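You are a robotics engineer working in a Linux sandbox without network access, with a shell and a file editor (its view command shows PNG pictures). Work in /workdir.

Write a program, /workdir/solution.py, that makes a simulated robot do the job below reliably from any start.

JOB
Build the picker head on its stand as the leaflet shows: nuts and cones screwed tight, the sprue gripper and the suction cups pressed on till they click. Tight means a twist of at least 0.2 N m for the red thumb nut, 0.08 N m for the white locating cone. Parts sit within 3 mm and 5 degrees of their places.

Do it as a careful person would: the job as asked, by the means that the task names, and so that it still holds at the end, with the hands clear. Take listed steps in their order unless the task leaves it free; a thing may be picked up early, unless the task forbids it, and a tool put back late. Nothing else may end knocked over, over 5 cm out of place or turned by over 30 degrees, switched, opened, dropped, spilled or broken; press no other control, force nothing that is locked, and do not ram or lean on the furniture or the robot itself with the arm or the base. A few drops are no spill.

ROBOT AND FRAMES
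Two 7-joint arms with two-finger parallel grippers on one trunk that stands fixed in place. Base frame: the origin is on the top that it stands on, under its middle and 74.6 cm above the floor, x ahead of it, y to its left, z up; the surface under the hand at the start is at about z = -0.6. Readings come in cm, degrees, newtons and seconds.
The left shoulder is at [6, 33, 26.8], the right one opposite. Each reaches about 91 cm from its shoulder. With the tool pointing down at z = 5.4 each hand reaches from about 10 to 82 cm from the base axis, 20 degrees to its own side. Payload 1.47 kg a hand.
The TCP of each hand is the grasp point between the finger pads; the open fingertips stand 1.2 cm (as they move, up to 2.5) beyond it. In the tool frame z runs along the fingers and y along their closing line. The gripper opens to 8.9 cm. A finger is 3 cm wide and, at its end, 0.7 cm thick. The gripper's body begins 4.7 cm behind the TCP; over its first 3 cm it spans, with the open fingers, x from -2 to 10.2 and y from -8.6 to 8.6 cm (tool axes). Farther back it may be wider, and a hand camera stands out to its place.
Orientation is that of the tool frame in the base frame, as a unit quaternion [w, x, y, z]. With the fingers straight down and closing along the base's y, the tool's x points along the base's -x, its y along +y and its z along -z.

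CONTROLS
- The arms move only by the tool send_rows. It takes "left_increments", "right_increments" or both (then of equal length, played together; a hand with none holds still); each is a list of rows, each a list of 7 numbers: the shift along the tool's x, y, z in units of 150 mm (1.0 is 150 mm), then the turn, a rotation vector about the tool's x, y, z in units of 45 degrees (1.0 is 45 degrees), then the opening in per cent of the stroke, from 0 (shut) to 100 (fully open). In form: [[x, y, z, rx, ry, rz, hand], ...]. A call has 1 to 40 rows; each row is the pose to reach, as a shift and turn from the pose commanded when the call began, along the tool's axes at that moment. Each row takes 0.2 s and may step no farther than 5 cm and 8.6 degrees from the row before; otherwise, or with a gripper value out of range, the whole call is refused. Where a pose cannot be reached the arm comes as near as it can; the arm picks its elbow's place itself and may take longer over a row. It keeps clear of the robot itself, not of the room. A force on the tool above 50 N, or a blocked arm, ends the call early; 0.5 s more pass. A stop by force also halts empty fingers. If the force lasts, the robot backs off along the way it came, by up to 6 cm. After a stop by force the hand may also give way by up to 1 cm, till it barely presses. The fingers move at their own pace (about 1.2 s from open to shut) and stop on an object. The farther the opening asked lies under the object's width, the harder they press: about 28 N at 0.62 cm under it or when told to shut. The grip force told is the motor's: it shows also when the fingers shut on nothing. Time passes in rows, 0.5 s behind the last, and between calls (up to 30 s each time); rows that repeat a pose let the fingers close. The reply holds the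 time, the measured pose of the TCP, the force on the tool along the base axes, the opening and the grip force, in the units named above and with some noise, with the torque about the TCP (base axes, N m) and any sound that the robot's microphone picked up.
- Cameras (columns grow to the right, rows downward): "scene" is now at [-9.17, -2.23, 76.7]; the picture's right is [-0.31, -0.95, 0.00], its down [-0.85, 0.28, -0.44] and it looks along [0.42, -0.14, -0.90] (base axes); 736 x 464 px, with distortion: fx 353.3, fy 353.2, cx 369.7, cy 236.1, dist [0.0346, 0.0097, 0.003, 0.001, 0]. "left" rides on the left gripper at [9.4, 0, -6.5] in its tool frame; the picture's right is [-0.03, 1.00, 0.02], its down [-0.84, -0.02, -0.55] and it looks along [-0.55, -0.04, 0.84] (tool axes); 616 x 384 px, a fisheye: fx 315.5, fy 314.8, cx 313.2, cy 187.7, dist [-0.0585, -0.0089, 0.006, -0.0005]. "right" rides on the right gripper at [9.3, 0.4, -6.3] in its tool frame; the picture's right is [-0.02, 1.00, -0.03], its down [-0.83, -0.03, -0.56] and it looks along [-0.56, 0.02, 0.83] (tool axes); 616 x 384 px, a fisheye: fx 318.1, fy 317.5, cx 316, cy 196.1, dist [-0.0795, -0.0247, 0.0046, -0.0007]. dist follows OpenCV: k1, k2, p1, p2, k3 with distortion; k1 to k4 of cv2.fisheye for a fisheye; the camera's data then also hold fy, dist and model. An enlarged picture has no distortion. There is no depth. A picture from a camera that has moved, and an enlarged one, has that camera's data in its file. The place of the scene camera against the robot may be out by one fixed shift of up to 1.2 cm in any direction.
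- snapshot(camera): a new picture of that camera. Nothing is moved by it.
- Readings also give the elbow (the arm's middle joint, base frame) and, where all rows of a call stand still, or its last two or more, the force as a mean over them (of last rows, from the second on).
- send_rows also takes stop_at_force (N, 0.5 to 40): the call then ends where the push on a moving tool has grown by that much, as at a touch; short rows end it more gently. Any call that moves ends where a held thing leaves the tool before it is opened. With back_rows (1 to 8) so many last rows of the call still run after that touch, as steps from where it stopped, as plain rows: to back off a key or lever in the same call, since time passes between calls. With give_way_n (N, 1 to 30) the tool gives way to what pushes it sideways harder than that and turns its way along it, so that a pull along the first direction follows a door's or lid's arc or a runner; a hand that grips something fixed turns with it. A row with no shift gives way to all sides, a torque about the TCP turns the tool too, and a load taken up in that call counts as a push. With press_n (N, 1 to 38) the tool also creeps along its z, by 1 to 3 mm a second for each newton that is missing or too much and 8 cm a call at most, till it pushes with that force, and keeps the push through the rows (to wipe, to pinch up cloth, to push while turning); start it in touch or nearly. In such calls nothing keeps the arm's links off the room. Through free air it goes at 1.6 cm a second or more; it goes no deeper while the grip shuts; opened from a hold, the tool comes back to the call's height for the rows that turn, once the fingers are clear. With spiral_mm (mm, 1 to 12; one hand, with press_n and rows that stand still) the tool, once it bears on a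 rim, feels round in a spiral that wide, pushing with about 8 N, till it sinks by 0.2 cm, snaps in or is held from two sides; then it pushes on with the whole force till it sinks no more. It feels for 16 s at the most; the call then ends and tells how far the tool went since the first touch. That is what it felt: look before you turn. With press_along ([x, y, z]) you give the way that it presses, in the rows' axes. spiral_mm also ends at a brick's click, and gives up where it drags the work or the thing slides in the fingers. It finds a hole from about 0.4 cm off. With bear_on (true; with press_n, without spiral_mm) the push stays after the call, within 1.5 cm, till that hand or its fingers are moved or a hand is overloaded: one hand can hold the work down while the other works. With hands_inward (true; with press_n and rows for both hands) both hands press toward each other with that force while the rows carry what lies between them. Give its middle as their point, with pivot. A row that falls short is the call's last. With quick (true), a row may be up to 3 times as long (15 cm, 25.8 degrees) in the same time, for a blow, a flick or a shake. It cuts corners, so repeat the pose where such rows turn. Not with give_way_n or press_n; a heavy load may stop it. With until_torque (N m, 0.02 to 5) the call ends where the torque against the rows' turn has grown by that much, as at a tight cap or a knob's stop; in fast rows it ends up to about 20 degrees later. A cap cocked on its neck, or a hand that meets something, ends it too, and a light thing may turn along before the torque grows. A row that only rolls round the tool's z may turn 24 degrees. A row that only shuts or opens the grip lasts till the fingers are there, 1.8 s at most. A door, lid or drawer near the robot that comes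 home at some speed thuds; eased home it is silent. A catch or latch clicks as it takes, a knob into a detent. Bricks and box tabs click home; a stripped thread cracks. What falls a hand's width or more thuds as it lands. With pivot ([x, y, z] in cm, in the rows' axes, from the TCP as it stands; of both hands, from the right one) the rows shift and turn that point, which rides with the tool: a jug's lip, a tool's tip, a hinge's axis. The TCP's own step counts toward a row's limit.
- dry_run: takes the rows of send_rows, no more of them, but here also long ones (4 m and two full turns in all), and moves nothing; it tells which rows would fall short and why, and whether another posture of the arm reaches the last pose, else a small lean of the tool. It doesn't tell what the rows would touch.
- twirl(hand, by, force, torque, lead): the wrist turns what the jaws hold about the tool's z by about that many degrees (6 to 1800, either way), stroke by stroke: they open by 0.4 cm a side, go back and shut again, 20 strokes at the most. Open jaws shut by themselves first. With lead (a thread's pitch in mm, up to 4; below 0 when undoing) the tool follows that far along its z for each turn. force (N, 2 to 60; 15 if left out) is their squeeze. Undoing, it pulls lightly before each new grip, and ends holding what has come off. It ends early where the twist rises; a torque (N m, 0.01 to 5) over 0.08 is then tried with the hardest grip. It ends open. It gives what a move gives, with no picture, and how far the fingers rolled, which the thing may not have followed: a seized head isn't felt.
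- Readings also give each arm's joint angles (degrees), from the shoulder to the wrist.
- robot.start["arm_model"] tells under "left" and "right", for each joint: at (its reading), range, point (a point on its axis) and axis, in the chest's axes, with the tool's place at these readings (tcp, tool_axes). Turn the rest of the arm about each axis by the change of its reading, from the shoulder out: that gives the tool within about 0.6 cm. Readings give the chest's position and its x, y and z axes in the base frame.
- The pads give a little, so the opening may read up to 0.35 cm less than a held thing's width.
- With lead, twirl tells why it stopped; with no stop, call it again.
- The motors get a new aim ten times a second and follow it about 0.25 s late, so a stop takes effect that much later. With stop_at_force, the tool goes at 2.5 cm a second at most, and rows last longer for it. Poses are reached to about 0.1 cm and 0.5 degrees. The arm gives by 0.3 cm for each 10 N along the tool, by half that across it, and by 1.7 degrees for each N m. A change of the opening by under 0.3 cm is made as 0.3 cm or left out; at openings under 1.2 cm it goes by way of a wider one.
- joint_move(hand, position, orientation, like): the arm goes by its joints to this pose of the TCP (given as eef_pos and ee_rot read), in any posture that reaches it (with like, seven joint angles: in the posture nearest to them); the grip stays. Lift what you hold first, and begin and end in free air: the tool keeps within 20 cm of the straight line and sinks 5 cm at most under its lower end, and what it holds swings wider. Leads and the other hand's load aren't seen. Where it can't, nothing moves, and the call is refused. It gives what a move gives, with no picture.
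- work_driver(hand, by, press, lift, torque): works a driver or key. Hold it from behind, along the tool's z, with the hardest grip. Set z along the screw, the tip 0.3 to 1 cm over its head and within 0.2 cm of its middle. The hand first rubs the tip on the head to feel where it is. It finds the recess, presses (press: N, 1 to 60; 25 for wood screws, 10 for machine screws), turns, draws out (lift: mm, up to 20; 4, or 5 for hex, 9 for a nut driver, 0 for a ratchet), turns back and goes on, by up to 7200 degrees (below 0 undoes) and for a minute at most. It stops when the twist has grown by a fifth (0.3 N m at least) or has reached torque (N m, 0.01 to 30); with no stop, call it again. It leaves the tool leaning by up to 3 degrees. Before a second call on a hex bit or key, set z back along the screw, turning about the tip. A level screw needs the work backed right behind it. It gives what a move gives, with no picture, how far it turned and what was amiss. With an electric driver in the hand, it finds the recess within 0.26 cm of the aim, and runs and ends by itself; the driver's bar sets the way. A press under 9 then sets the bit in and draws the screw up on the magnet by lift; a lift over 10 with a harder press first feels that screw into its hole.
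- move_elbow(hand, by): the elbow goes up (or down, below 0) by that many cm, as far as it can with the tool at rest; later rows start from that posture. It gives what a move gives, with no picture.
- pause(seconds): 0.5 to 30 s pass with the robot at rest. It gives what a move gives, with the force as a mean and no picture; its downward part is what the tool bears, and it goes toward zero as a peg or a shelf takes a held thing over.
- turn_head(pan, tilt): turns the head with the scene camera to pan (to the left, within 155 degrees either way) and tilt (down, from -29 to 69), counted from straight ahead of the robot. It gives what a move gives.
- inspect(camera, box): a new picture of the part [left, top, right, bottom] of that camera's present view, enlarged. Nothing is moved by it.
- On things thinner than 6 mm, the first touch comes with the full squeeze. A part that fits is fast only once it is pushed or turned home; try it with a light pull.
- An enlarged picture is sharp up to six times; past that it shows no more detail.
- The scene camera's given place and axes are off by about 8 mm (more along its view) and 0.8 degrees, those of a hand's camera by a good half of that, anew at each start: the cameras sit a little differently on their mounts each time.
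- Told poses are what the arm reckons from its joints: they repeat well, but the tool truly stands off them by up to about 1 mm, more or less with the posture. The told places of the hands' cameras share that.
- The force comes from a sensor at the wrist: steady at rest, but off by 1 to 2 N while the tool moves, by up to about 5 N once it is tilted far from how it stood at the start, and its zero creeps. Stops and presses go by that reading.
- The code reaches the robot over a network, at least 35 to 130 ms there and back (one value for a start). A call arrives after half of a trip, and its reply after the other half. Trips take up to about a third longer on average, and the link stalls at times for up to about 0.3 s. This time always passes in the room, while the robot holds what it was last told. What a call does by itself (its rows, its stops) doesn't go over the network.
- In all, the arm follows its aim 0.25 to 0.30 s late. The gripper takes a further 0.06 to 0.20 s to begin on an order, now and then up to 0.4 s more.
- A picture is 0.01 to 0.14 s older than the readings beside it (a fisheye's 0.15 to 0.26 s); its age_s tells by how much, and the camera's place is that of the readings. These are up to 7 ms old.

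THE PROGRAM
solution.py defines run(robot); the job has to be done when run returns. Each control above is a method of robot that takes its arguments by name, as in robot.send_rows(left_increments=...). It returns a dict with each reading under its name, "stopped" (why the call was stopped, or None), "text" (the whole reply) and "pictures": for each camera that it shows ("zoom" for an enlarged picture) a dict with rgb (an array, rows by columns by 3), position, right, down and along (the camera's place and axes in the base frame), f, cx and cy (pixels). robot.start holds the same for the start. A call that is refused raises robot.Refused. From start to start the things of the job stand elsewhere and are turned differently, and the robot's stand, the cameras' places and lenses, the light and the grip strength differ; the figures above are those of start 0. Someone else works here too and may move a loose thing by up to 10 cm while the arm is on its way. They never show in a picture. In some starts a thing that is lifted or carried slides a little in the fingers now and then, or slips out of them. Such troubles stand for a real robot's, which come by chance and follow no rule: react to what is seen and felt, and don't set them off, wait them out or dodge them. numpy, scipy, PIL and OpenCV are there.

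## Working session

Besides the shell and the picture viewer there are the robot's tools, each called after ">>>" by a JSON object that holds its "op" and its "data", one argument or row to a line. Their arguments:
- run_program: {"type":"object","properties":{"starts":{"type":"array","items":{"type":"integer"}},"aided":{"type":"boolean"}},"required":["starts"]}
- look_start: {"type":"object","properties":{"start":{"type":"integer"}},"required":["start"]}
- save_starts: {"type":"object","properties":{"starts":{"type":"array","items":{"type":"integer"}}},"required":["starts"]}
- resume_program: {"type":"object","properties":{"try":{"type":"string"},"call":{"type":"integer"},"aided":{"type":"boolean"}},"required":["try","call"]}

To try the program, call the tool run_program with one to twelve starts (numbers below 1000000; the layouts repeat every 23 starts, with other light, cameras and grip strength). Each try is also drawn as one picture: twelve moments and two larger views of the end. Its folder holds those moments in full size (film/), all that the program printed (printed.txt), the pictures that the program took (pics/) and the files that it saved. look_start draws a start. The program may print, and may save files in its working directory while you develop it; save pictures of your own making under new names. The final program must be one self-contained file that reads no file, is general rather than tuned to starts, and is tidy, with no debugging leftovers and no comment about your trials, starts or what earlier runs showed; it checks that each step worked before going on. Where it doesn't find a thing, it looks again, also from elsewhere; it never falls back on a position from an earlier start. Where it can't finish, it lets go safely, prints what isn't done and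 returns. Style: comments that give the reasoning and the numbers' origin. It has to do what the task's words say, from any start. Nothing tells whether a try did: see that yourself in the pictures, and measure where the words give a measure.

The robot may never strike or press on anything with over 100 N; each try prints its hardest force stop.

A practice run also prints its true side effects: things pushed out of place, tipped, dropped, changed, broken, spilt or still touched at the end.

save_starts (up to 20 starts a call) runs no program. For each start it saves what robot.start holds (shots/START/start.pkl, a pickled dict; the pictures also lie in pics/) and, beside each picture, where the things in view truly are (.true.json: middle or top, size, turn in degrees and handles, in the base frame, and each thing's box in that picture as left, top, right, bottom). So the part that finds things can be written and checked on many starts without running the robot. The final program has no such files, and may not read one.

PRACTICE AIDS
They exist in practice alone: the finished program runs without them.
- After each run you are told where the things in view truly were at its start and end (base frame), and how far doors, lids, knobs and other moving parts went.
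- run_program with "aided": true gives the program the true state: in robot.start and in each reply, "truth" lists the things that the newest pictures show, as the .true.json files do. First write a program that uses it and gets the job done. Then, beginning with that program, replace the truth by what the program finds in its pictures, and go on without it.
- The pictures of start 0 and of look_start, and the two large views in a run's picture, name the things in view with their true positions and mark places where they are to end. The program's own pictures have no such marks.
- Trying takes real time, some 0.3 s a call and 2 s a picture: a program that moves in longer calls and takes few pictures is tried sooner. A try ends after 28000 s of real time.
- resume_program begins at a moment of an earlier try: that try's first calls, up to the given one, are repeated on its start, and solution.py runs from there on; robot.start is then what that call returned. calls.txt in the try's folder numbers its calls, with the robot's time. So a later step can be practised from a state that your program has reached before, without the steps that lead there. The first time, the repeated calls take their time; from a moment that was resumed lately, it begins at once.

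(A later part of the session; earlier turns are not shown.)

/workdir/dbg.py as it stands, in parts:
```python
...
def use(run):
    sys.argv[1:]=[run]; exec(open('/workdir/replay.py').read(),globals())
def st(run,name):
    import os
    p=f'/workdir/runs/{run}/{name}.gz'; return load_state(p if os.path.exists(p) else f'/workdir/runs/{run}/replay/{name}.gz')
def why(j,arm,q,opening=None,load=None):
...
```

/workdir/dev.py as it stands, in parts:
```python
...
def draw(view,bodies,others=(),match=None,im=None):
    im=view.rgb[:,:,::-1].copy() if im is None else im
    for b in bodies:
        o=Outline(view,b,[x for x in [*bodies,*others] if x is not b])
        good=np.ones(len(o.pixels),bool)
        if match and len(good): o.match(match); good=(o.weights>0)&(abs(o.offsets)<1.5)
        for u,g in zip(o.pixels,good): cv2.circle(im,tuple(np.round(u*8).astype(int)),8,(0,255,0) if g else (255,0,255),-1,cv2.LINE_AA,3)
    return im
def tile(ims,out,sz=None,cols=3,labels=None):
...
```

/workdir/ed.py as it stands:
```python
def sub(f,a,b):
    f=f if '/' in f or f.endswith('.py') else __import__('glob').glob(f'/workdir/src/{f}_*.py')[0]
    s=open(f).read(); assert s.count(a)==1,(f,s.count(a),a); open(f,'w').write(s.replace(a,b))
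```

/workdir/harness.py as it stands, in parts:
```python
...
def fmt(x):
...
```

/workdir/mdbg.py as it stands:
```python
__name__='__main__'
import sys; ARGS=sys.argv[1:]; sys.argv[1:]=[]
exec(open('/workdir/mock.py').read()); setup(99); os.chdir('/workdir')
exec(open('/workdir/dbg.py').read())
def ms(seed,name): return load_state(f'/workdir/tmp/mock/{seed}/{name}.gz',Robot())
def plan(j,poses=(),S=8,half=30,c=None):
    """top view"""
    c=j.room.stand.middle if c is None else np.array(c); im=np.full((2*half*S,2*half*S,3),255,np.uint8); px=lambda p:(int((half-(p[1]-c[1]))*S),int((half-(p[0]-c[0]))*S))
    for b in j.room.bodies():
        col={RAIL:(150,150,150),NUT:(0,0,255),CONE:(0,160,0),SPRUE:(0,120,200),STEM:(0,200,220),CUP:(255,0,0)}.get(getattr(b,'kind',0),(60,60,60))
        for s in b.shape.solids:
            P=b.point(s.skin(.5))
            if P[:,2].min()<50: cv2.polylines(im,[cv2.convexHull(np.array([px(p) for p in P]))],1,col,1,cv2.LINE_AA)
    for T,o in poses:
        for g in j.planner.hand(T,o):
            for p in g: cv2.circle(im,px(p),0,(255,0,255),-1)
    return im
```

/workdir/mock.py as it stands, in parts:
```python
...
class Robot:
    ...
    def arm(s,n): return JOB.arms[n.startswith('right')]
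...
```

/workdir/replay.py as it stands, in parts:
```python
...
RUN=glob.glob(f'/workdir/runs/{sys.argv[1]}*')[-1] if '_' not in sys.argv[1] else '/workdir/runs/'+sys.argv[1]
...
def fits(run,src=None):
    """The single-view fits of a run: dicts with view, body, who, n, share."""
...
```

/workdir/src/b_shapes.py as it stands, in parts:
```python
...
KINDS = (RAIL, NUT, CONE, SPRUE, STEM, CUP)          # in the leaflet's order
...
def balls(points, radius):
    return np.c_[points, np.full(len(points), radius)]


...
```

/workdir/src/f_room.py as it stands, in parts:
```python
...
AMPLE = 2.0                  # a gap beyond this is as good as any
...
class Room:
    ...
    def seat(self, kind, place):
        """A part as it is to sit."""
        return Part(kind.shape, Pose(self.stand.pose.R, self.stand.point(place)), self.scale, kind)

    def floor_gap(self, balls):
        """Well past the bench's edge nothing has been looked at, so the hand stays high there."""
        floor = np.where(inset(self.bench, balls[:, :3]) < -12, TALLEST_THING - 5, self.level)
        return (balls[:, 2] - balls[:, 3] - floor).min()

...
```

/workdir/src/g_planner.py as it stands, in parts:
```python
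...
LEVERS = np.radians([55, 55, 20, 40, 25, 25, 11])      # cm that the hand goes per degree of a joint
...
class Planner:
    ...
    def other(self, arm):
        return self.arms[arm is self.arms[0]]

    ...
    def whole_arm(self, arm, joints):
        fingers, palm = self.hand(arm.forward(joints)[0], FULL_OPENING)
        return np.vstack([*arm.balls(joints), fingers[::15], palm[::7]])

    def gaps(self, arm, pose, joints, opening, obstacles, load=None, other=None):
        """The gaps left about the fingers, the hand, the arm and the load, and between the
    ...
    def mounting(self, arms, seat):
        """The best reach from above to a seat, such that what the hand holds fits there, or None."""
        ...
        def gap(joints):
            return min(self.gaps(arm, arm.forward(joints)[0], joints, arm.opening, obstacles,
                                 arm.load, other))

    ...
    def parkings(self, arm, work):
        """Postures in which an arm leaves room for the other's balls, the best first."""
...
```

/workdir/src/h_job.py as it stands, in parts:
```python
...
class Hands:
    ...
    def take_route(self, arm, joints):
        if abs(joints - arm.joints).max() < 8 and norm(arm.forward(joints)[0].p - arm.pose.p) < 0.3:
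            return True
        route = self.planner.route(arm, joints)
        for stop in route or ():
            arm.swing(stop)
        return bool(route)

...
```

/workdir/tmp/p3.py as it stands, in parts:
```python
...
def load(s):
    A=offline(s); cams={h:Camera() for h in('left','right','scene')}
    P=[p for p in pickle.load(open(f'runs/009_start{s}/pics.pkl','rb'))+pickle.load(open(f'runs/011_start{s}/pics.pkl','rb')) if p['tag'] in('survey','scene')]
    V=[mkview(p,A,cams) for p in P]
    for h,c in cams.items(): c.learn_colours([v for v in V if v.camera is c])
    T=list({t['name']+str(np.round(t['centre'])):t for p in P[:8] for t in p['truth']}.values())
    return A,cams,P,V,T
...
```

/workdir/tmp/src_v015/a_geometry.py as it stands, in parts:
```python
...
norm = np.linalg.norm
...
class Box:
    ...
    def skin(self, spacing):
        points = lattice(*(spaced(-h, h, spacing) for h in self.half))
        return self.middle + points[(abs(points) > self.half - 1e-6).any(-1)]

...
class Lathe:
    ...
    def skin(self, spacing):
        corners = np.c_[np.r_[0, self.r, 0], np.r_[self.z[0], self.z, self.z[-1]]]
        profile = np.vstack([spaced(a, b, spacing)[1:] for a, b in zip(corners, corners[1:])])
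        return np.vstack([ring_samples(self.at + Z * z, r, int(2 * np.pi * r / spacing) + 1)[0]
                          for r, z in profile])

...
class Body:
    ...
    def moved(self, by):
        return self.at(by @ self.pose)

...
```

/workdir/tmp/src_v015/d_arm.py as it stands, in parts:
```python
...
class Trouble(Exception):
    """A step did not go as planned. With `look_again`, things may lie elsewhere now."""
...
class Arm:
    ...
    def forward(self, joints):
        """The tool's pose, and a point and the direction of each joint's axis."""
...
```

```bash
cd /workdir && cat tmp/m1.txt; python3 lg.py 016
```

```text
4 built 15 108s 695 9 0 
2 built 15 180s 672 9 0 {'there is no clear way for the left arm.': 1}
5 built 5 52s 554 22 0 {'Not finished: no locating cone could be mounted.': 1}
6 built 15 129s 695 9 0 {'the locating cone needs another grip.': 1}
9 built 15 103s 689 8 0 
10 built 15 77s 669 7 0 
11 built 15 60s 559 4 0 
100 built 4 89s 504 22 0 {'Not finished: no locating cone could be mounted.': 1}
101 built 15 71s 720 9 0 {'there is no clear way for the left arm.': 1}
102 built 6 52s 628 24 0 {'Not finished: no sprue gripper could be mounted.': 1}
103 built 15 52s 590 5 0 
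104 built 15 63s 661 9 0 
105 built 15 60s 595 6 0 
106 built 8 78s 921 29 2 {"the rail's seat is out of reach.": 2, 'Not finished: no cup stem could be mounted.': 1}
107 built 6 50s 606 24 0 {'Not finished: no sprue gripper could be mounted.': 1}
108 built 15 130s 716 12 0 
109 built 5 67s 585 24 0 {'Not finished: no locating cone could be mounted.': 1}
110 built 15 58s 587 6 0 
111 built 15 64s 664 9 0 
## 016_start0
437 . REFUSED joint_move right [36.708871043852234 8.645414078568152 9.471947140867544] the robot refused: it found no way there; nothing moved
577 . 577 1327.9 rows L 7 {press_n: 26} [28.10 -19.43 12.50] F [0.3 -1.0 -0.1] w 0.0 22.6 STOP: the force on the tool passed its limit at 96 N (the readings are from after the stop) [heard: snap]
720 ! insert TROUBLE the cup stem does not go onto its seat
904 ! make_ready TROUBLE no part that is needed can be taken
998 ! make_ready TROUBLE no part that is needed can be taken
1093 ! make_ready TROUBLE no part that is needed can be taken
1187 ! make_ready TROUBLE no part that is needed can be taken
1282 ! make_ready TROUBLE no part that is needed can be taken
1376 ! make_ready TROUBLE no part that is needed can be taken
fills [97, 217, 245, 290, 373, 416, 500, 585, 617, 688, 774] spirals 8 end 1376
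## 016_start2
156 . 156 269.0 rows R 1 [21.27 4.99 2.40] F [-0.2 0.2 0.0] w 2.4 6.6 STOP: the held thing left the tool
157 . 157 270.2 rows R 2 [21.27 4.99 2.41] F [-0.1 0.2 0.2] w 2.44 8.6 STOP: the held thing left the tool
247 . REFUSED joint_move left [26.016918953816976 67.63702096393536 39.99999925881585] the robot refused: it found no way there; nothing moved
453 ! approach TROUBLE there is no clear way for the left arm
536 . REFUSED joint_move right [26.003044512477253 1.6502224894028288 40.00000010485313] the robot refused: it found no way there; nothing moved
537 ! approach TROUBLE the right arm was held up
537 . REFUSED joint_move right [26.003044512477253 1.6502224894028288 40.00000010485313] the robot refused: it found no way there; nothing moved
538 ! approach TROUBLE the right arm was held up
539 . REFUSED joint_move left [27.66876035840724 -16.139966816295164 10.1732092208394] the robot refused: it found no way there; nothing moved
559 ! approach TROUBLE there is no clear way for the right arm
635 ! press_home TROUBLE the right arm was held up
811 . REFUSED joint_move left [39.22856666708759 56.23963760786167 44.33804573045978] the robot refused: it found no way there; nothing moved
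812 . REFUSED joint_move left [16.37047903088232 71.63496475385148 39.99999925881582] the robot refused: it found no way there; nothing moved
813 . 813 1779.9 rows L 12 [39.19 56.39 44.35] F [0.0 0.7 0.0] w 5.96 0.0 STOP: the arm was blocked (arm near the other arm)
813 ! approach TROUBLE the left arm was held up
814 . 814 1781.8 joint_move R [25.49 24.24 9.62] F [-3.5 0.8 1.1] w 2.08 4.1 [66 35 6 91 0 56 1] UNLIKE [53 39 0 84 0 57 23] STOP: stopped (right hand): the force on the tool passed its limit at 63 N (the readings are from after the
814 ! approach TROUBLE the right arm was held up
fills [91, 201, 229, 280, 350, 421, 522, 654, 685, 716, 752, 792] spirals 3 end 814
## 016_start4
91 . REFUSED joint_move right [25.99599477685551 1.6233283607949964 40.00000010781176] the robot refused: it found no way there; nothing moved
113 ! pick TROUBLE the cup stem needs another grip
309 ! put_down TROUBLE the locating cone has swung in the fingers
311 . REFUSED joint_move left [33.071771352125644 -5.903391487885516 23.80210590262573] the robot refused: it found no way there; nothing moved
339 . REFUSED joint_move right [29.371677353187405 20.385190714010786 11.649917754468191] the robot refused: it found no way there; nothing moved
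340 . REFUSED joint_move right [44.91396855806124 6.44780501903027 14.852698924994078] the robot refused: it found no way there; nothing moved
504 ! put_down TROUBLE the sprue gripper has swung in the fingers
588 ! press_home TROUBLE the left arm was held up
602 ! press_home TROUBLE the left arm was held up
923 . 923 1933.7 rows L 2 [5.50 -20.64 3.02] F [-0.9 0.2 0.1] w 2.53 0.8 STOP: the held thing left the tool
926 ! pick TROUBLE the fingers did not get the suction cup
1016 ! pick TROUBLE the fingers did not get the suction cup
fills [107, 162, 193, 238, 286, 408, 480, 608, 645, 677, 716, 780, 826, 912] spirals 6 end 1016
## 016_start6
66 . REFUSED joint_move left [26.392105480954413 -9.360280023706187 27.636424107209876] the robot refused: it found no way there; nothing moved
67 . REFUSED joint_move left [22.70398869205758 -7.437086590883304 12.999999799724286] the robot refused: it found no way there; nothing moved
69 . REFUSED joint_move left [22.316584963125543 1.7937631295596859 29.37105356199879] the robot refused: it found no way there; nothing moved
71 . REFUSED joint_move left [22.71327005684148 -7.4265393013619665 15.999999690233576] the robot refused: it found no way there; nothing moved
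73 . REFUSED joint_move left [14.225101298293644 -10.087307600412466 28.435382170736883] the robot refused: it found no way there; nothing moved
74 . REFUSED joint_move left [23.237682153945002 -6.7540697322305085 26.076700783816882] the robot refused: it found no way there; nothing moved
75 ! calibrate TROUBLE the stand cant be made out from near
76 . REFUSED joint_move right [23.073834945741453 -6.3769789054411845 24.420009342419075] the robot refused: it found no way there; nothing moved
fills [] spirals 0 end 77
```

```bash
cd /workdir && python3 lg.py 016_start0 560 585; echo; python3 lg.py 016_start2 626 654 | grep -E "press|inspect_seat  =|TROUBLE|STOP"; echo;  python3 lg.py 016_start4 578 608 | grep -E "rows|inspect_seat  =|TROUBLE|STOP"
```

```text
~ seat_as_seen body@[27.80 -18.84 3.72]y87.6k1.002 moved [0.00 -0.05 -0.03] [0.00 0.00 -0.00] share 0.87
. 561 1306.2 rows L 5 {s4} [27.73 -18.92 9.51] F [0.1 -0.8 -0.7] w 2.6 27.3
. 562 1307.0 rows L 1 {s4} [27.74 -18.92 9.53] F [0.1 -0.8 -0.8] w 2.6 28.1
. 563 1308.7 rows L 8 {s4} [27.83 -18.86 9.02] F [-0.3 -0.7 -0.8] w 2.6 27.1 STOP: touch
. 564 1311.7 rows L 2 {press_n: 6 spiral_mm: 2} [27.78 -18.76 8.38] F [-0.1 -0.2 0.6] w 2.6 27.2 STOP: it sank and bears again or is held from two sides [the left tool went since the first touch: [-0.03 0.09 -0.62]]
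. 565 1312.8 rows L 1 [27.78 -18.76 8.36] F [0.1 -0.7 -0.2] w 3.63 0.0
. 566 1314.2 rows L 4 [27.83 -18.79 10.79] F [-0.1 -0.8 -0.4] w 3.63 0.1
. 567 1315.5 rows L 3 [27.84 -18.79 16.26] F [0.2 -0.8 -0.2] w 3.63 0.0
> approach L[27.80 -18.79 8.37]y88p0o3.6c2.1
> inspect_seat L gripper@[27.80 -18.79 6.36]/0
. 569 1317.1 rows L 1 [27.84 -18.78 16.28] F [0.0 -0.9 -0.2] w 6.05 0.1
~ seat_as_seen body@[27.80 -18.84 3.73]y87.6k1.002 moved [-0.00 -0.04 -0.02] [0.00 0.00 -0.01] share 0.96
~ inspect_seat gripper@[27.79 -18.88 6.47]/0 moved [-0.00 0.00 -0.01] [-0.15 0.18 0.00] share 0.67
< inspect_seat  = (gripper@[27.79 -18.88 6.47]/0 0.14)
> press_home L[27.80 -18.79 8.37]y88p0o3.6c2.1 gripper@[27.79 -18.88 6.47]/0
. 573 1320.4 rows L 1 [27.84 -18.78 16.27] F [0.0 -0.8 0.0] w 0.0 22.9
. 574 1322.5 rows L 7 {s4} [27.79 -18.90 13.10] F [0.2 -0.7 -0.1] w 0.0 22.3
. 575 1324.6 rows L 6 {s4} [27.79 -18.93 12.45] F [0.0 -0.6 0.4] w 0.0 21.5 STOP: touch
. 576 1326.7 rows L 7 {press_n: 14} [27.88 -19.22 12.43] F [-0.8 0.5 13.6] w 0.0 22.2
. 577 1327.9 rows L 7 {press_n: 26} [28.10 -19.43 12.50] F [0.3 -1.0 -0.1] w 0.0 22.6 STOP: the force on the tool passed its limit at 96 N (the readings are from after the stop) [heard: snap]
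. 578 1328.9 rows L 2 [28.14 -19.48 13.70] F [0.1 -0.9 -0.5] w 0.0 22.6
. 579 1330.0 rows L 2 [28.11 -19.40 16.23] F [0.1 -0.7 -0.5] w 0.0 22.6
> approach L[27.80 -18.79 8.37]y88p0o3.6c2.1
> inspect_seat L gripper@[27.80 -18.79 6.36]/0
. 582 1332.7 rows L 1 [27.81 -18.83 16.30] F [0.1 -0.8 -0.3] w 5.96 0.0
~ seat_as_seen body@[27.78 -18.82 3.74]y87.6k1.002 moved [-0.02 -0.02 -0.01] [0.00 0.00 -0.01] share 1.00
~ inspect_seat gripper@[27.79 -18.82 6.29]/0 moved [0.00 0.00 -0.05] [0.08 -0.09 -0.05] share 0.69
< inspect_seat  = (gripper@[27.79 -18.82 6.29]/0 -0.05)
=== FILL 7 stem@[32.29 -26.41 5.70]/0 call 585
< direct stem@[32.29 -26.41 5.70]/0 = (stem@[37.98 -29.21 1.70]/0 L[37.98 -29.21 4.53]y135p0o3.1c0.5 G(135,0,0.0))
> pick stem@[37.98 -29.21 1.70]/0 L[37.98 -29.21 4.53]y135p0o3.1c0.5 G(135,0,0.0)

< inspect_seat  = (gripper@[25.92 14.46 6.74]/0 -0.03)
> press_home R[25.96 14.48 8.75]y-134p0o3.8c1.9 gripper@[25.92 14.46 6.74]/0
. 630 1504.0 rows R 6 {s4} [25.99 14.54 13.05] F [0.7 -0.2 0.9] w 0.0 22.6 STOP: touch
. 631 1506.0 rows R 7 {press_n: 14} [26.10 14.71 13.04] F [0.3 -2.1 13.8] w 0.0 22.6
. 632 1508.1 rows R 7 {press_n: 26} [26.31 14.95 12.99] F [1.7 -2.8 25.0] w 0.0 21.6
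. 633 1510.1 rows R 7 {press_n: 38} [26.56 15.10 12.98] F [2.0 -7.6 37.7] w 0.0 21.8
! press_home TROUBLE the right arm was held up
< inspect_seat  = (gripper@[25.94 14.50 6.87]/0 0.10)
> press_home R[25.96 14.48 8.75]y-134p0o3.8c1.9 gripper@[25.94 14.50 6.87]/0
. 644 1521.9 rows R 6 {s4} [25.98 14.53 13.04] F [0.6 -0.3 0.8] w 0.0 19.7 STOP: touch
. 645 1524.0 rows R 7 {press_n: 14} [26.14 14.74 13.04] F [0.7 -1.9 13.6] w 0.0 19.9
. 646 1526.0 rows R 7 {press_n: 26} [26.13 14.71 12.92] F [-1.2 -7.2 24.5] w 0.0 21.8 [heard: snap]
< inspect_seat  = (gripper@[25.99 14.50 6.77]/0 -0.00)

< inspect_seat  = (gripper@[19.88 -16.14 6.37]/0 -0.04)
. 581 1396.3 rows L 1 [19.80 -16.23 16.36] F [-0.1 0.9 0.0] w 0.0 21.2
. 582 1398.5 rows L 8 {s4} [19.89 -16.16 12.77] F [-0.5 1.4 0.5] w 0.0 21.7
. 583 1400.3 rows L 6 {s4} [19.95 -16.18 12.20] F [-0.5 1.2 0.9] w 0.0 21.3 STOP: touch
. 584 1402.3 rows L 7 {press_n: 14} [19.95 -16.49 12.22] F [-0.7 1.8 13.5] w 0.0 21.9
. 585 1404.3 rows L 7 {press_n: 26} [19.97 -16.81 12.19] F [-3.0 3.1 26.4] w 0.0 22.5
. 586 1406.3 rows L 7 {press_n: 38} [19.95 -16.88 12.18] F [-5.4 8.3 38.0] w 0.0 22.2
. 587 1407.3 rows L 2 [20.06 -16.63 12.17] F [-0.9 1.2 17.2] w 0.0 21.7
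. 588 1408.5 rows L 2 [19.89 -16.22 13.95] F [-0.4 1.0 0.3] w 0.0 21.3
! press_home TROUBLE the left arm was held up
. 591 1411.2 rows L 1 [19.89 -16.22 16.40] F [-0.6 0.8 0.4] w 5.96 0.1
< inspect_seat  = (gripper@[19.90 -16.19 6.53]/0 0.13)
. 595 1414.4 rows L 1 [19.89 -16.22 16.40] F [-0.6 0.7 0.3] w 0.0 22.9
. 596 1416.4 rows L 7 {s4} [19.91 -16.13 12.95] F [-0.1 0.4 0.6] w 0.0 23.1
. 597 1418.2 rows L 6 {s4} [19.92 -16.16 12.20] F [-0.6 0.8 1.2] w 0.0 23.3 STOP: touch
. 598 1420.2 rows L 7 {press_n: 14} [19.94 -16.54 12.21] F [-1.7 2.3 14.5] w 0.0 22.1
. 599 1422.2 rows L 7 {press_n: 26} [19.96 -16.82 12.20] F [-3.9 3.3 26.8] w 0.0 22.3
. 600 1424.2 rows L 7 {press_n: 38} [19.93 -16.92 12.17] F [-6.2 7.8 38.0] w 0.0 22.0
. 601 1425.2 rows L 2 [19.99 -16.66 12.19] F [-1.5 2.1 18.5] w 0.0 21.8
. 602 1427.0 rows L 2 [19.97 -16.31 13.84] F [-0.4 1.1 0.4] w 0.0 22.3 [heard: snap]
! press_home TROUBLE the left arm was held up
. 605 1429.9 rows L 1 [19.96 -16.25 16.38] F [-0.4 0.5 0.0] w 5.96 0.2
< inspect_seat  = (gripper@[19.90 -16.19 6.37]/0 -0.04)
```

```bash
cd /workdir && python3 lg.py 016_start2 805 816 all; echo; python3 lg.py 016_start6 28 77 | cut -c1-150
```

```text
. 805 1765.4 rows R 15 {s4} [18.02 24.29 2.39] F [0.6 0.0 0.4] w 4.16 0.0
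. 806 1766.8 rows R 1 [18.03 24.23 2.44] F [0.4 0.3 0.8] w 2.12 6.7
. 807 1767.8 rows R 2 [18.03 24.23 2.44] F [0.4 0.2 1.1] w 2.12 6.9
. 808 1769.4 rows R 4 [18.06 24.31 4.53] F [0.6 0.0 0.0] w 2.12 6.8
. 809 1770.7 rows R 3 [18.04 24.22 9.39] F [0.7 -0.1 0.0] w 2.12 7.1
> insert R cup@[24.13 5.33 8.91]/0
> approach R[24.11 5.27 10.65]y-105p0o3.8c2.4
 < route L = ([45 -3 0 70 -0 113 90] [-75 -14 -0 103 -0 91 0])
 . 810 1772.7 joint_move L [34.29 4.71 51.99] F [-0.2 0.4 -0.2] w 5.96 0.0 [41 -3 4 70 0 112 90]
 . 811 1775.1 joint_move L [46.39 29.33 48.42] F [0.0 0.5 -0.2] w 5.96 0.0 [3 -7 2 81 0 105 60]
 . REFUSED joint_move left [39.22856666708759 56.23963760786167 44.33804573045978] the robot refused: it found no way there; nothing moved
 . 812 1779.0 rows L 12 [39.23 56.34 44.35] F [-0.5 0.3 0.1] w 5.96 0.0
 . REFUSED joint_move left [16.37047903088232 71.63496475385148 39.99999925881582] the robot refused: it found no way there; nothing moved
 . 813 1779.9 rows L 12 [39.19 56.39 44.35] F [0.0 0.7 0.0] w 5.96 0.0 STOP: the arm was blocked (arm near the other arm)
! approach TROUBLE the left arm was held up
> recover the left arm was held up
> put_down R
> approach R[43.98 17.46 2.44]y-150p0o4.2c1.0
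 < route R = ([53 39 0 84 0 57 23])
 . 814 1781.8 joint_move R [25.49 24.24 9.62] F [-3.5 0.8 1.1] w 2.08 4.1 [66 35 6 91 0 56 1] UNLIKE [53 39 0 84 0 57 23] STOP: stopped (right hand): the force on the tool passed its limit at 63 N (the readings are from after the 
! approach TROUBLE the right arm was held up


< survey  = 8views
< find_leaflet  = body@[53.84 -1.20 0.00]y99.4k1.027
< find_stand  = body@[22.71 -7.43 4.00]y94.0k1.000
< find_leaflet  = body@[53.84 -1.20 0.00]y99.4k1.027
> calibrate 
~ sight_stand body@[22.71 -7.65 3.34]y96.2k0.987 moved [0.00 -0.01 -0.66] [-0.41 -0.13 0.67] share 0.79
~ sight_stand body@[23.08 -8.58 4.09]y-179.1k1.067 moved [-0.03 0.06 0.08] [-0.30 -0.07 -0.13] share 0.18
~ sight_stand body@[23.12 -7.75 3.46]y96.0k1.000 moved [0.01 -0.11 0.11] [0.33 -0.01 -0.12] share 0.76
~ sight_stand body@[23.98 -7.25 3.41]y95.9k0.986 moved [0.06 0.11 -0.04] [-0.38 0.07 -0.09] share 0.78
~ sight_stand body@[23.75 -7.14 3.33]y96.1k1.000 moved [-0.04 -0.11 -0.09] [0.86 -0.30 0.15] share 0.84
~ sight_stand body@[23.07 -6.37 3.41]y96.1k0.986 moved [-0.07 -0.03 0.08] [-0.19 0.28 0.02] share 0.82
~ sight_stand body@[22.83 -6.77 3.47]y96.0k0.999 moved [-0.02 0.01 0.07] [-0.33 0.64 -0.11] share 0.84
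 < route R = None
 < route R = None
 < route R = None
 < route R = None
 . 67 112.5 rows L 12 [28.78 0.67 28.87] F [-0.2 0.2 0.2] w 8.88 0.0 [left hand out of reach approached as far as the arm can: row 6 (row 6: the arm w
 < route R = None
 < route R = None
 < route R = None
 < route R = None
 . 68 122.3 rows L 11 [28.80 0.59 28.77] F [-0.2 0.1 0.3] w 8.88 0.1 [left hand out of reach approached as far as the arm can: row 1 (row 1: the arm w
 < route R = None
 < route R = None
 < route R = None
 < route R = None
 . 70 139.9 rows L 6 [22.46 1.57 31.38] F [0.0 -0.3 0.1] w 8.88 0.1 [left hand out of reach approached as far as the arm can: row 6 (row 6: the arm wo
 < route R = None
 < route R = None
 < route R = None
 < route R = None
 . 72 153.4 rows L 12 [23.53 -1.96 36.92] F [-0.2 -0.1 0.2] w 8.88 0.0 [left hand out of reach approached as far as the arm can: row 3 (row 3: the arm
 < route R = None
 < route R = None
 < route R = None
 < route R = None
 . 74 158.5 rows L 18 [21.44 -1.59 39.17] F [-0.1 -0.1 0.2] w 8.88 0.0 [left hand out of reach approached as far as the arm can: row 5 (row 5: the arm
 < route R = None
 < route R = None
 < route R = None
 < route R = None
 . 75 161.4 rows L 12 [21.44 -1.58 39.19] F [-0.1 0.0 0.3] w 8.88 0.0 [left hand out of reach approached as far as the arm can: row 1 (row 1: the arm 
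! calibrate TROUBLE the stand cant be made out from near
< route L = None
< route L = None
< route L = None
< route L = None
. 77 177.0 rows R 6 [21.37 -7.86 15.81] F [-0.2 0.1 0.1] w 8.88 0.0 [right hand out of reach approached as far as the arm can: row 3 (row 3: the arm w
```

```bash
cd /workdir
python3 lg.py 016_start4 918 927 | grep rows; python3 lg.py 016_start4 1008 1016 | grep -E "rows|locate"; python3 lg.py 016_start4 790 826 | grep -E "rows|~|<"; python3 lg.py 016_start2 153 160 | grep -E "rows"
```

```text
 . 920 1928.1 rows L 1 [5.54 -20.65 10.00] F [-0.7 0.3 0.1] w 3.75 0.0
 . 921 1931.5 rows L 14 {s4} [5.52 -20.63 3.02] F [-1.3 0.0 0.1] w 3.75 0.2
 . 922 1933.1 rows L 1 [5.50 -20.64 3.02] F [-0.8 0.0 0.2] w 1.68 21.1
 . 923 1933.7 rows L 2 [5.50 -20.64 3.02] F [-0.9 0.2 0.1] w 2.53 0.8 STOP: the held thing left the tool
 . 924 1934.9 rows L 1 [5.51 -20.64 3.01] F [-0.8 0.3 0.2] w 3.75 0.1
 . 925 1936.2 rows L 3 [5.46 -20.62 5.10] F [-1.0 0.1 0.2] w 3.75 0.1
 . 926 1937.4 rows L 3 [5.50 -20.64 10.08] F [-1.0 0.0 0.1] w 3.75 0.1
 . 927 1939.1 rows L 1 [5.49 -20.65 10.04] F [-1.0 -0.2 0.1] w 8.88 0.1
< locate  = cup@[23.55 4.50 1.07]/0
. 1010 2078.6 rows L 1 [23.53 4.55 9.91] F [-1.0 0.0 -0.2] w 3.75 0.0
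. 1011 2082.1 rows L 14 {s4} [23.56 4.50 2.95] F [-1.1 0.1 -0.2] w 3.75 0.1
. 1012 2083.3 rows L 1 [23.56 4.50 2.95] F [-1.0 0.1 -0.2] w 1.77 0.0
. 1013 2084.3 rows L 2 [23.57 4.50 2.96] F [-1.2 0.0 -0.4] w 1.77 0.0
. 1014 2085.7 rows L 1 [23.56 4.50 2.95] F [-1.1 0.0 -0.2] w 3.75 0.0
. 1015 2087.2 rows L 4 [23.56 4.52 5.11] F [-1.2 0.2 -0.5] w 3.75 0.0
. 1016 2088.4 rows L 3 [23.54 4.50 9.98] F [-1.3 0.0 -0.5] w 3.75 0.1
. 790 1726.8 rows L 4 [29.40 13.80 5.07] F [-1.0 0.1 0.1] w 1.96 6.1
. 791 1728.1 rows L 3 [29.37 13.82 10.00] F [-1.3 0.3 0.3] w 1.96 6.1
. 799 1740.8 rows L 3 [23.76 -23.36 13.59] F [-1.3 0.2 0.4] w 1.96 6.0
 ~ measure_load cup@[23.74 -23.34 11.70]/1 moved [-0.01 0.01 0.00] [-0.45 -0.80 0.01] share 0.85
 ~ measure_load cup@[23.70 -23.32 11.76]/2 moved [-0.02 0.02 0.02] [0.15 0.32 0.00] share 0.90
~ seat_as_seen body@[19.96 -16.23 3.99]y85.2k0.925 moved [0.04 -0.00 -0.03] [-0.00 -0.00 -0.01] share 0.68
. 803 1744.5 rows L 5 {s4} [23.87 -23.44 11.41] F [-1.1 0.4 0.4] w 2.37 18.4
. 804 1745.3 rows L 1 {s4} [23.88 -23.44 11.42] F [-1.2 0.3 0.3] w 2.37 18.4
. 805 1747.6 rows L 7 {s4} [23.85 -23.52 10.28] F [-1.2 0.3 1.4] w 2.37 18.3 STOP: touch
. 806 1748.6 rows L 1 [23.85 -23.52 10.27] F [-1.2 0.1 0.6] w 3.45 0.1
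. 807 1750.0 rows L 4 [23.84 -23.52 12.59] F [-1.0 0.3 0.3] w 3.45 0.0
. 808 1751.2 rows L 3 [23.89 -23.48 17.99] F [-1.3 0.3 0.5] w 3.45 0.0
. 810 1752.8 rows L 1 [23.88 -23.51 18.02] F [-1.5 0.6 0.7] w 6.05 0.2
~ seat_as_seen body@[19.97 -16.24 4.00]y85.2k0.925 moved [0.05 -0.01 -0.02] [-0.00 -0.00 -0.02] share 0.60
~ inspect_seat cup@[23.75 -23.50 8.41]/0 moved [-0.02 -0.02 -0.01] [0.02 0.01 0.00] share 0.88
< inspect_seat  = (cup@[23.75 -23.50 8.41]/0 0.14)
. 814 1756.0 rows L 1 [23.88 -23.51 18.01] F [-1.5 0.3 0.5] w 0.0 22.8
. 815 1758.8 rows L 11 {s4} [23.75 -23.53 12.67] F [-1.5 0.3 0.7] w 0.0 22.9
. 816 1760.8 rows L 6 {s4} [23.76 -23.49 11.98] F [-1.4 0.7 1.2] w 0.0 23.0 STOP: touch
. 817 1762.8 rows L 7 {press_n: 14} [23.69 -23.69 11.99] F [-3.4 4.7 13.8] w 0.0 23.1
. 818 1764.8 rows L 7 {press_n: 26} [23.68 -23.73 11.87] F [-5.7 9.0 25.6] w 0.0 22.4 [heard: snap]
. 819 1766.1 rows L 3 [23.72 -23.45 12.01] F [-1.0 0.2 0.5] w 0.0 22.1
. 820 1767.3 rows L 3 [23.72 -23.47 16.38] F [-1.4 0.2 0.3] w 0.0 22.3
. 823 1770.2 rows L 1 [23.79 -23.41 18.05] F [-1.1 0.1 0.2] w 6.05 0.1
~ seat_as_seen body@[19.87 -16.24 4.02]y85.2k0.925 moved [-0.06 -0.01 0.00] [-0.00 0.00 0.01] share 0.85
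~ inspect_seat cup@[23.72 -23.45 8.44]/0 moved [0.01 -0.02 0.00] [-0.02 -0.10 0.00] share 0.87
< inspect_seat  = (cup@[23.72 -23.45 8.44]/0 0.15)
< direct cup@[14.93 -22.67 8.28]/0 = None
 < moving cup@[27.87 -60.07 1.07]/0 = (R[27.87 -60.07 2.93]y30p0o3.8c0.1 G(30,0,0.0))
  . 154 263.2 rows R 1 [21.31 5.01 9.45] F [-0.2 0.3 -0.3] w 4.16 0.0
  . 155 266.9 rows R 15 {s4} [21.25 4.99 2.37] F [-0.3 0.1 -0.1] w 4.16 0.0
  . 156 269.0 rows R 1 [21.27 4.99 2.40] F [-0.2 0.2 0.0] w 2.4 6.6 STOP: the held thing left the tool
  . 157 270.2 rows R 2 [21.27 4.99 2.41] F [-0.1 0.2 0.2] w 2.44 8.6 STOP: the held thing left the tool
  . 158 271.4 rows R 3 [21.23 4.97 4.48] F [-0.2 0.3 -0.2] w 2.24 4.4
  . 159 272.6 rows R 3 [21.27 5.01 9.46] F [0.0 0.3 0.0] w 2.24 4.0
```

```bash
cd /workdir && cat > tmp/v1.py <<'E'
exec(open('/workdir/dbg.py').read()); use('016_start0')
ims=[];lab=[]
def show(f):
    ims.append(draw(f['view'],[f['body']],f['view'].own_bodies,match=3)); lab.append(f"{f['n']} {f['who']} {f['share']:.2f}")
    t=min([t for t in f['truth'] if f['kind'].split()[-1] in t['name'].split()[-1]],key=lambda t:norm(t['centre']-f['body'].middle)); print(lab[-1],t['centre']-f['body'].middle,t['tilt'],round(f['body'].lean))
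F=fits(RUN)
for f in F:
    if f['kind']=='cup stem' and (f['who']=='inspect_seat' and f['n']>700 or f['who']=='measure_load' and 700<f['n']<720): show(f)
del F
for f in fits('/workdir/runs/016_start4'):
    if f['who']=='measure_load' and f['n'] in(309,504) or f['kind']=='suction cup' and f['who'] in('measure_load','inspect_seat') and 790<f['n']<826: show(f)
tile(ims,'tmp/o.png',sz=450,cols=4,labels=lab)
E
python3 tmp/v1.py;  python3 lg.py 016_start0 710 720 | grep rows
```

```text
712 measure_load 0.31 [ 0.07 -0.06  0.13] 1 0
712 measure_load 0.47 [ 0.1  -0.92  0.78] 1 5
744 inspect_seat 0.12 [ 3.64 12.25 -4.92] 0 0
774 inspect_seat 0.63 [ 0.02 -0.04 -0.15] 0 0
811 inspect_seat 0.26 [-0.08 -0.03 -0.13] 0 0
309 measure_load 0.26 [ 0.38 -0.05  0.04] 22 0
309 measure_load 0.69 [ 0.19 -0.02 -0.21] 22 20
504 measure_load 0.27 [0.07 0.07 0.11] 90 90
504 measure_load 0.74 [ 0.28 -0.05  0.38] 90 90
801 measure_load 0.85 [0.06 0.04 0.  ] 0 1
801 measure_load 0.90 [ 0.1   0.02 -0.06] 0 2
813 inspect_seat 0.88 [ 0.05 -0.    0.09] 0 0
. 710 1537.1 rows R 3 [32.93 -11.61 13.35] F [0.4 0.8 -0.2] w 1.72 21.0
. 714 1540.5 rows R 4 {s4} [32.86 -12.68 12.02] F [0.2 0.7 -0.1] w 1.72 20.8
. 715 1541.4 rows R 1 {s4} [32.89 -12.67 11.91] F [0.7 0.7 -0.5] w 1.72 20.9
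. 716 1543.4 rows R 15 {s4} [32.88 -12.73 11.00] F [0.1 0.7 0.6] w 1.72 21.1 STOP: touch
. 717 1560.7 rows R 2 {press_n: 6 spiral_mm: 2} [32.83 -12.56 10.98] F [-1.3 -0.1 6.6] w 1.72 21.0 [the right tool went since the first touch: [-0.09 0.13 -0.04]]
. 718 1577.5 rows R 2 {press_n: 6 spiral_mm: 4} [32.86 -12.71 10.97] F [1.3 0.9 5.2] w 1.72 21.2 [the right tool went since the first touch: [0.03 -0.15 -0.01]]
. 719 1578.8 rows R 3 [32.68 -12.77 12.74] F [0.4 0.7 -0.7] w 1.72 21.3
. 720 1580.0 rows R 3 [32.69 -12.79 17.65] F [0.9 1.0 -0.4] w 1.72 21.1
```

View /workdir/tmp/o.png

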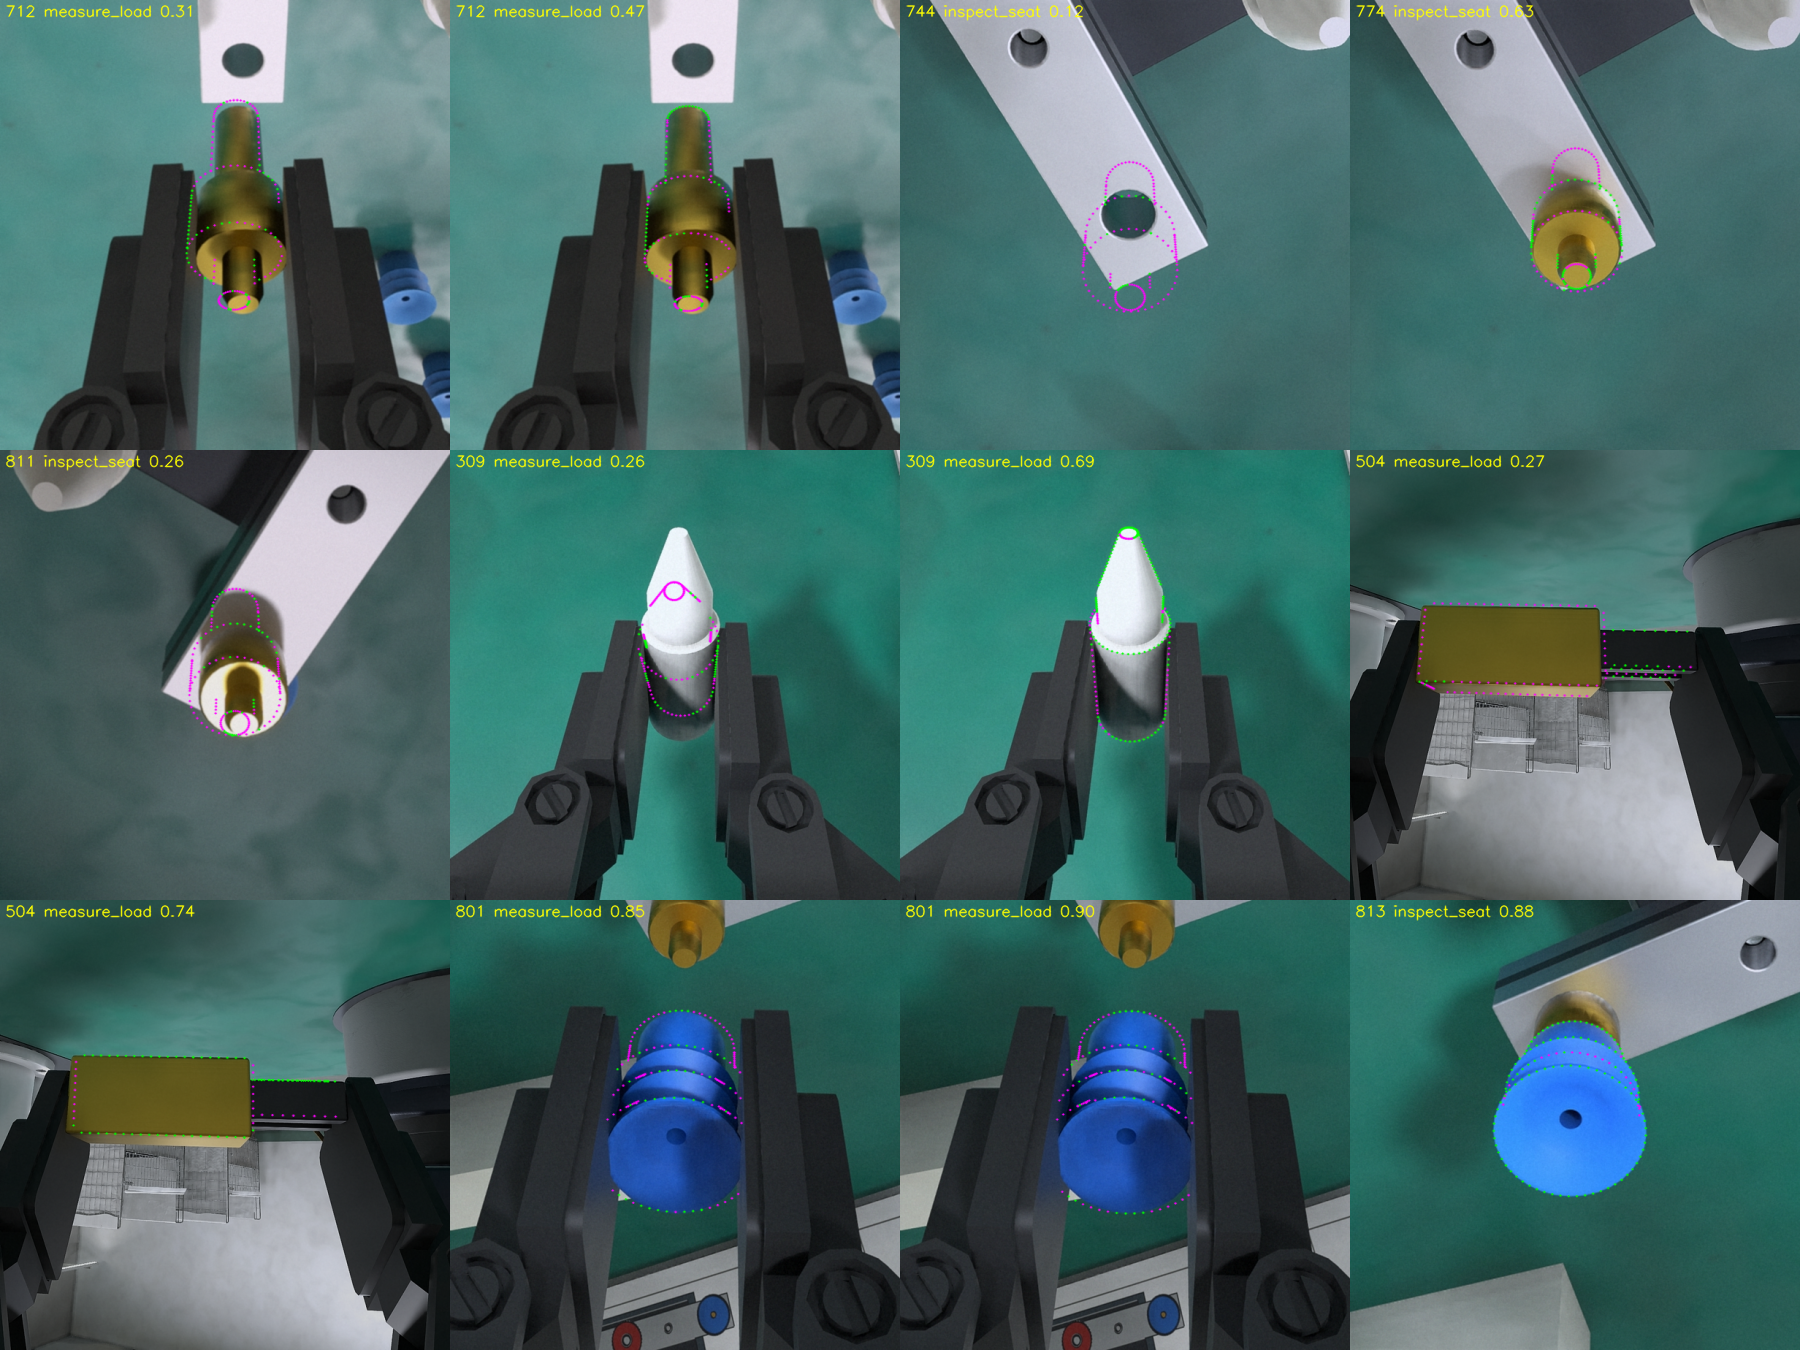

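```bash
cd /workdir && cat > tmp/e1.py <<'E'
from ed import sub
sub('g','''        """The gaps left about the fingers, the hand, the arm and the load, and between the
        robot's links. Without `other`, only the other arm's column counts: the rest can yield."""
        fingers, palm = self.hand(pose, opening)
        if min(map(self.room.floor_gap, (fingers, palm))) < 0:
            yield min(map(self.room.floor_gap, (fingers, palm)))
''','''        """The gaps left over the bench, about the fingers, the hand, the arm and the load, and
        between the links. Without `other`, only the other arm's column counts: the rest can yield."""
        fingers, palm = self.hand(pose, opening)
        carried = balls(load.moved(pose).skin(0.6) if load else np.empty((0, 3)), 0)
        yield self.room.floor_gap(np.vstack([fingers, palm, carried]))
''')
sub('g','''        hand = np.vstack([fingers[::3], palm])
        if load:
            carried = balls(load.moved(pose).skin(0.6), 0)
            yield self.room.gap(carried, obstacles)
            hand = np.vstack([hand, carried[::3]])
''','''        if load:
            yield self.room.gap(carried, obstacles)
        hand = np.vstack([fingers[::3], palm, carried[::3]])
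''')
sub('g','''            for gap in self.gaps(arm, pose, postures[-1], reach.opening, obstacles):
                if gap < 0:
                    return np.inf
                cost += 1 / (gap + 0.3) - 1 / (AMPLE + 0.3)
''','''            for k, gap in enumerate(self.gaps(arm, pose, postures[-1], reach.opening, obstacles)):
                if gap < 0:
                    return np.inf
                if k:            # to come near the bench is a reach's purpose
                    cost += 1 / (gap + 0.3) - 1 / (AMPLE + 0.3)
''')
sub('g','''        def gap(joints):
            return min(self.gaps(arm, arm.forward(joints)[0], joints, arm.opening, obstacles,
                                 arm.load, other))

        @lru_cache(maxsize=None)
        def is_clear(a, b):
            count = norm((stops[a] - stops[b]) * LEVERS) // 1.7
            shares = np.arange(1, count + 1) * 0.618 % 1        # well spread from the first on
            needed = min(gaps[a] - 0.2, gaps[b] - 0.2, 1.2)
            return all(gap(stops[a] + share * (stops[b] - stops[a])) > needed for share in shares)

''','''        def gaps(joints):
            return np.array([*self.gaps(arm, arm.forward(joints)[0], joints, arm.opening, obstacles,
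                                        arm.load, other)])

        def is_free(joints):
            """Only near an end may a gap be under 1 cm, and hardly narrower than it is there."""
            needed = [at_end - 0.12 for end, at_end in ends if norm((joints - end) * LEVERS) < 8]
            found = gaps(joints)
            return all(found > np.min([*needed, np.ones_like(found)], 0))

        @lru_cache(maxsize=None)
        def is_clear(a, b):
            count = norm((stops[a] - stops[b]) * LEVERS) // 1.5
            shares = np.arange(1, count + 1) * 0.618 % 1        # well spread from the first on
            return all(is_free(stops[a] + share * (stops[b] - stops[a])) for share in shares)

        stops = [arm.joints, goal]
        ends = [(end, gaps(end)) for end in stops]
        if ends[1][1].min() < -0.05:
            return None
''')
sub('g','''        stops, gaps = [arm.joints, goal], [gap(arm.joints), gap(goal)]
        for _ in range(3):
            for joints in more:
                if joints is not None and (room_there := gap(joints)) > 1:
                    stops.append(joints)
                    gaps.append(room_there)
''','''        for _ in range(3):
            stops += [joints for joints in more if joints is not None and is_free(joints)]
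''')
sub('h','''        for parking in planner.parkings(other, work)[:4]:
            if self.take_route(other, parking):
                break
        if not self.take_route(arm, postures[0]):
            raise Trouble(f"there is no clear way for the {arm.name} arm", look_again=False)
''','''        if not (self.park(other, work) and self.take_route(arm, postures[0])):
            # A hand close to the other arm's shoulder keeps that from turning.
            self.park(arm, planner.whole_arm(other, other.joints))
            self.park(other, work)
            if not self.take_route(arm, postures[0]):
                raise Trouble(f"there is no clear way for the {arm.name} arm", look_again=False)
''')
sub('h','''    def travel(self''','''    def park(self, arm, work):
        return any(self.take_route(arm, joints) for joints in self.planner.parkings(arm, work)[:3])

    def travel(self''')
E
PYTHONPATH=. python3 tmp/e1.py
cat > tmp/d1.py <<'E'
exec(open('/workdir/mdbg.py').read())
j=st('016_start6','t75'); L,R=j.arms; print(fmt(R.pose),fmt(R.joints),why(j,R,R.joints))
import re
q=[l for l in open('runs/016_start6/log.txt') if 'joint_move' in l and 'REFUSED' not in l]
print([l.strip()[-90:] for l in q if ' L ' in l][-5:])
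for seed,f in ((5,'f5'),(100,'f4'),(102,'f6'),(106,'f8'),(107,'f6'),(109,'f5'),(106,'f1')):
    j=ms(seed,f); n=len(j.room.built); kind,pl=[(k,p) for k in KINDS for p in k.seats][n]; seat=j.room.seat(kind,pl)
    print(seed,fmt(seat),[fmt(j.planner.mounting([a],seat)) for a in j.arms], [l.strip()[:120] for l in open(f'tmp/mock/{seed}/log.txt') if '< moving' in l][-2:])
E
python3 tmp/d1.py
```

```text
[23.07 -6.38 12.42]y17p-0 [57 -21 0 156 0 44 -140] ['wrist-other:0.9']
['u19 joint_move L [36.62 36.14 32.39] F [-0.6, -0.1, 0.2] w 8.88 0.1 [3 -22 2 123 -14 94 4]', '.7 joint_move L [29.24 8.34 29.12] F [-0.3, 0.1, 0.0] w 8.88 0.0 [46 -16 2 121 -2 88 -114]', 'pu13 joint_move L [22.31 1.79 41.38] F [0.0, 0.0, 0.0] w 8.88 0.1 [55 -37 1 125 11 75 -33]', 'u11 joint_move L [22.74 1.13 41.99] F [-0.2, -0.1, 0.1] w 8.88 0.1 [62 -20 0 105 0 95 -25]', 'pu2 joint_move L [22.15 0.84 42.02] F [-0.2, -0.1, 0.0] w 8.88 0.1 [60 -20 2 105 1 95 -17]']
5 cone@[27.40 -13.30 7.62]/0 ['L[27.40 -13.30 9.08]y90p0o3.1c0.6', 'R[27.40 -13.30 9.08]y90p0o3.1c3.1'] ['< moving cone@[17.00 0.35 0.47]/90 = (R[17.46 0.09 2.23]y150p0o3.5c0.1 G(150,0,0.0))', '< moving cone@[17.00 0.35 0.47]/90 = (R[17.46 0.09 2.23]y150p0o3.5c0.1 G(150,0,0.0))']
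100 cone@[24.54 -12.28 6.73]/0 ['L[24.54 -12.28 8.34]y0p0o2.9c3.1', 'R[24.54 -12.28 8.34]y-75p0o2.9c1.6'] ['< moving cone@[49.67 -27.78 0.53]/90 = None', '< moving cone@[39.79 -13.34 0.53]/90 = (L[40.25 -13.34 2.43]y0p0o3.3c0.3 G(0,0,0.0))']
102 gripper@[23.89 -9.50 6.45]/0 ['L[23.89 -9.50 8.48]y92p0o3.5c2.3', 'R[23.89 -9.50 8.48]y92p0o3.5c4.8'] ['< moving gripper@[34.57 10.71 0.66]/90 = (L[34.28 10.71 2.52]y0p0o3.9c0.1 G(0,0,0.0))', '< moving gripper@[34.57 10.71 0.66]/90 = (L[34.28 10.71 2.52]y0p0o3.9c0.1 G(0,0,0.0))']
106 stem@[14.24 -25.05 6.28]/0 ['None', 'None'] ['< moving stem@[17.00 3.24 2.33]/0 = (R[17.00 3.24 5.15]y120p0o3.1c0.1 G(120,0,0.0))', '< moving stem@[28.68 1.23 2.33]/0 = (L[28.68 1.23 5.15]y0p0o3.1c0.0 G(0,0,0.0))']
107 gripper@[27.83 -17.99 6.61]/0 ['L[27.83 -17.99 8.60]y91p0o3.7c4.0', 'R[27.83 -17.99 8.60]y-89p0o3.7c2.8'] ['< moving gripper@[16.91 2.07 0.43]/90 = (R[17.18 1.92 2.21]y150p0o4.1c0.1 G(-210,0,0.0))', '< moving gripper@[16.91 2.07 0.43]/90 = (R[17.18 1.92 2.21]y150p0o4.1c0.1 G(-210,0,0.0))']
109 cone@[25.77 -15.70 6.87]/0 ['L[25.77 -15.70 8.43]y90p0o2.9c0.7', 'R[25.77 -15.70 8.43]y90p0o2.9c3.6'] ['< moving cone@[15.69 7.80 0.37]/90 = (R[16.18 7.80 2.23]y0p0o3.3c0.0 G(0,0,0.0))', '< moving cone@[15.69 7.80 0.37]/90 = (R[16.18 7.80 2.23]y0p0o3.3c0.0 G(0,0,0.0))']
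106 rail@[14.26 -17.73 5.34]/0 ['L[14.26 -17.73 7.37]y90p0o3.2c5.5', 'None'] ['< moving stem@[17.00 3.24 2.33]/0 = (R[17.00 3.24 5.15]y120p0o3.1c0.1 G(120,0,0.0))', '< moving stem@[28.68 1.23 2.33]/0 = (L[28.68 1.23 5.15]y0p0o3.1c0.0 G(0,0,0.0))']
```

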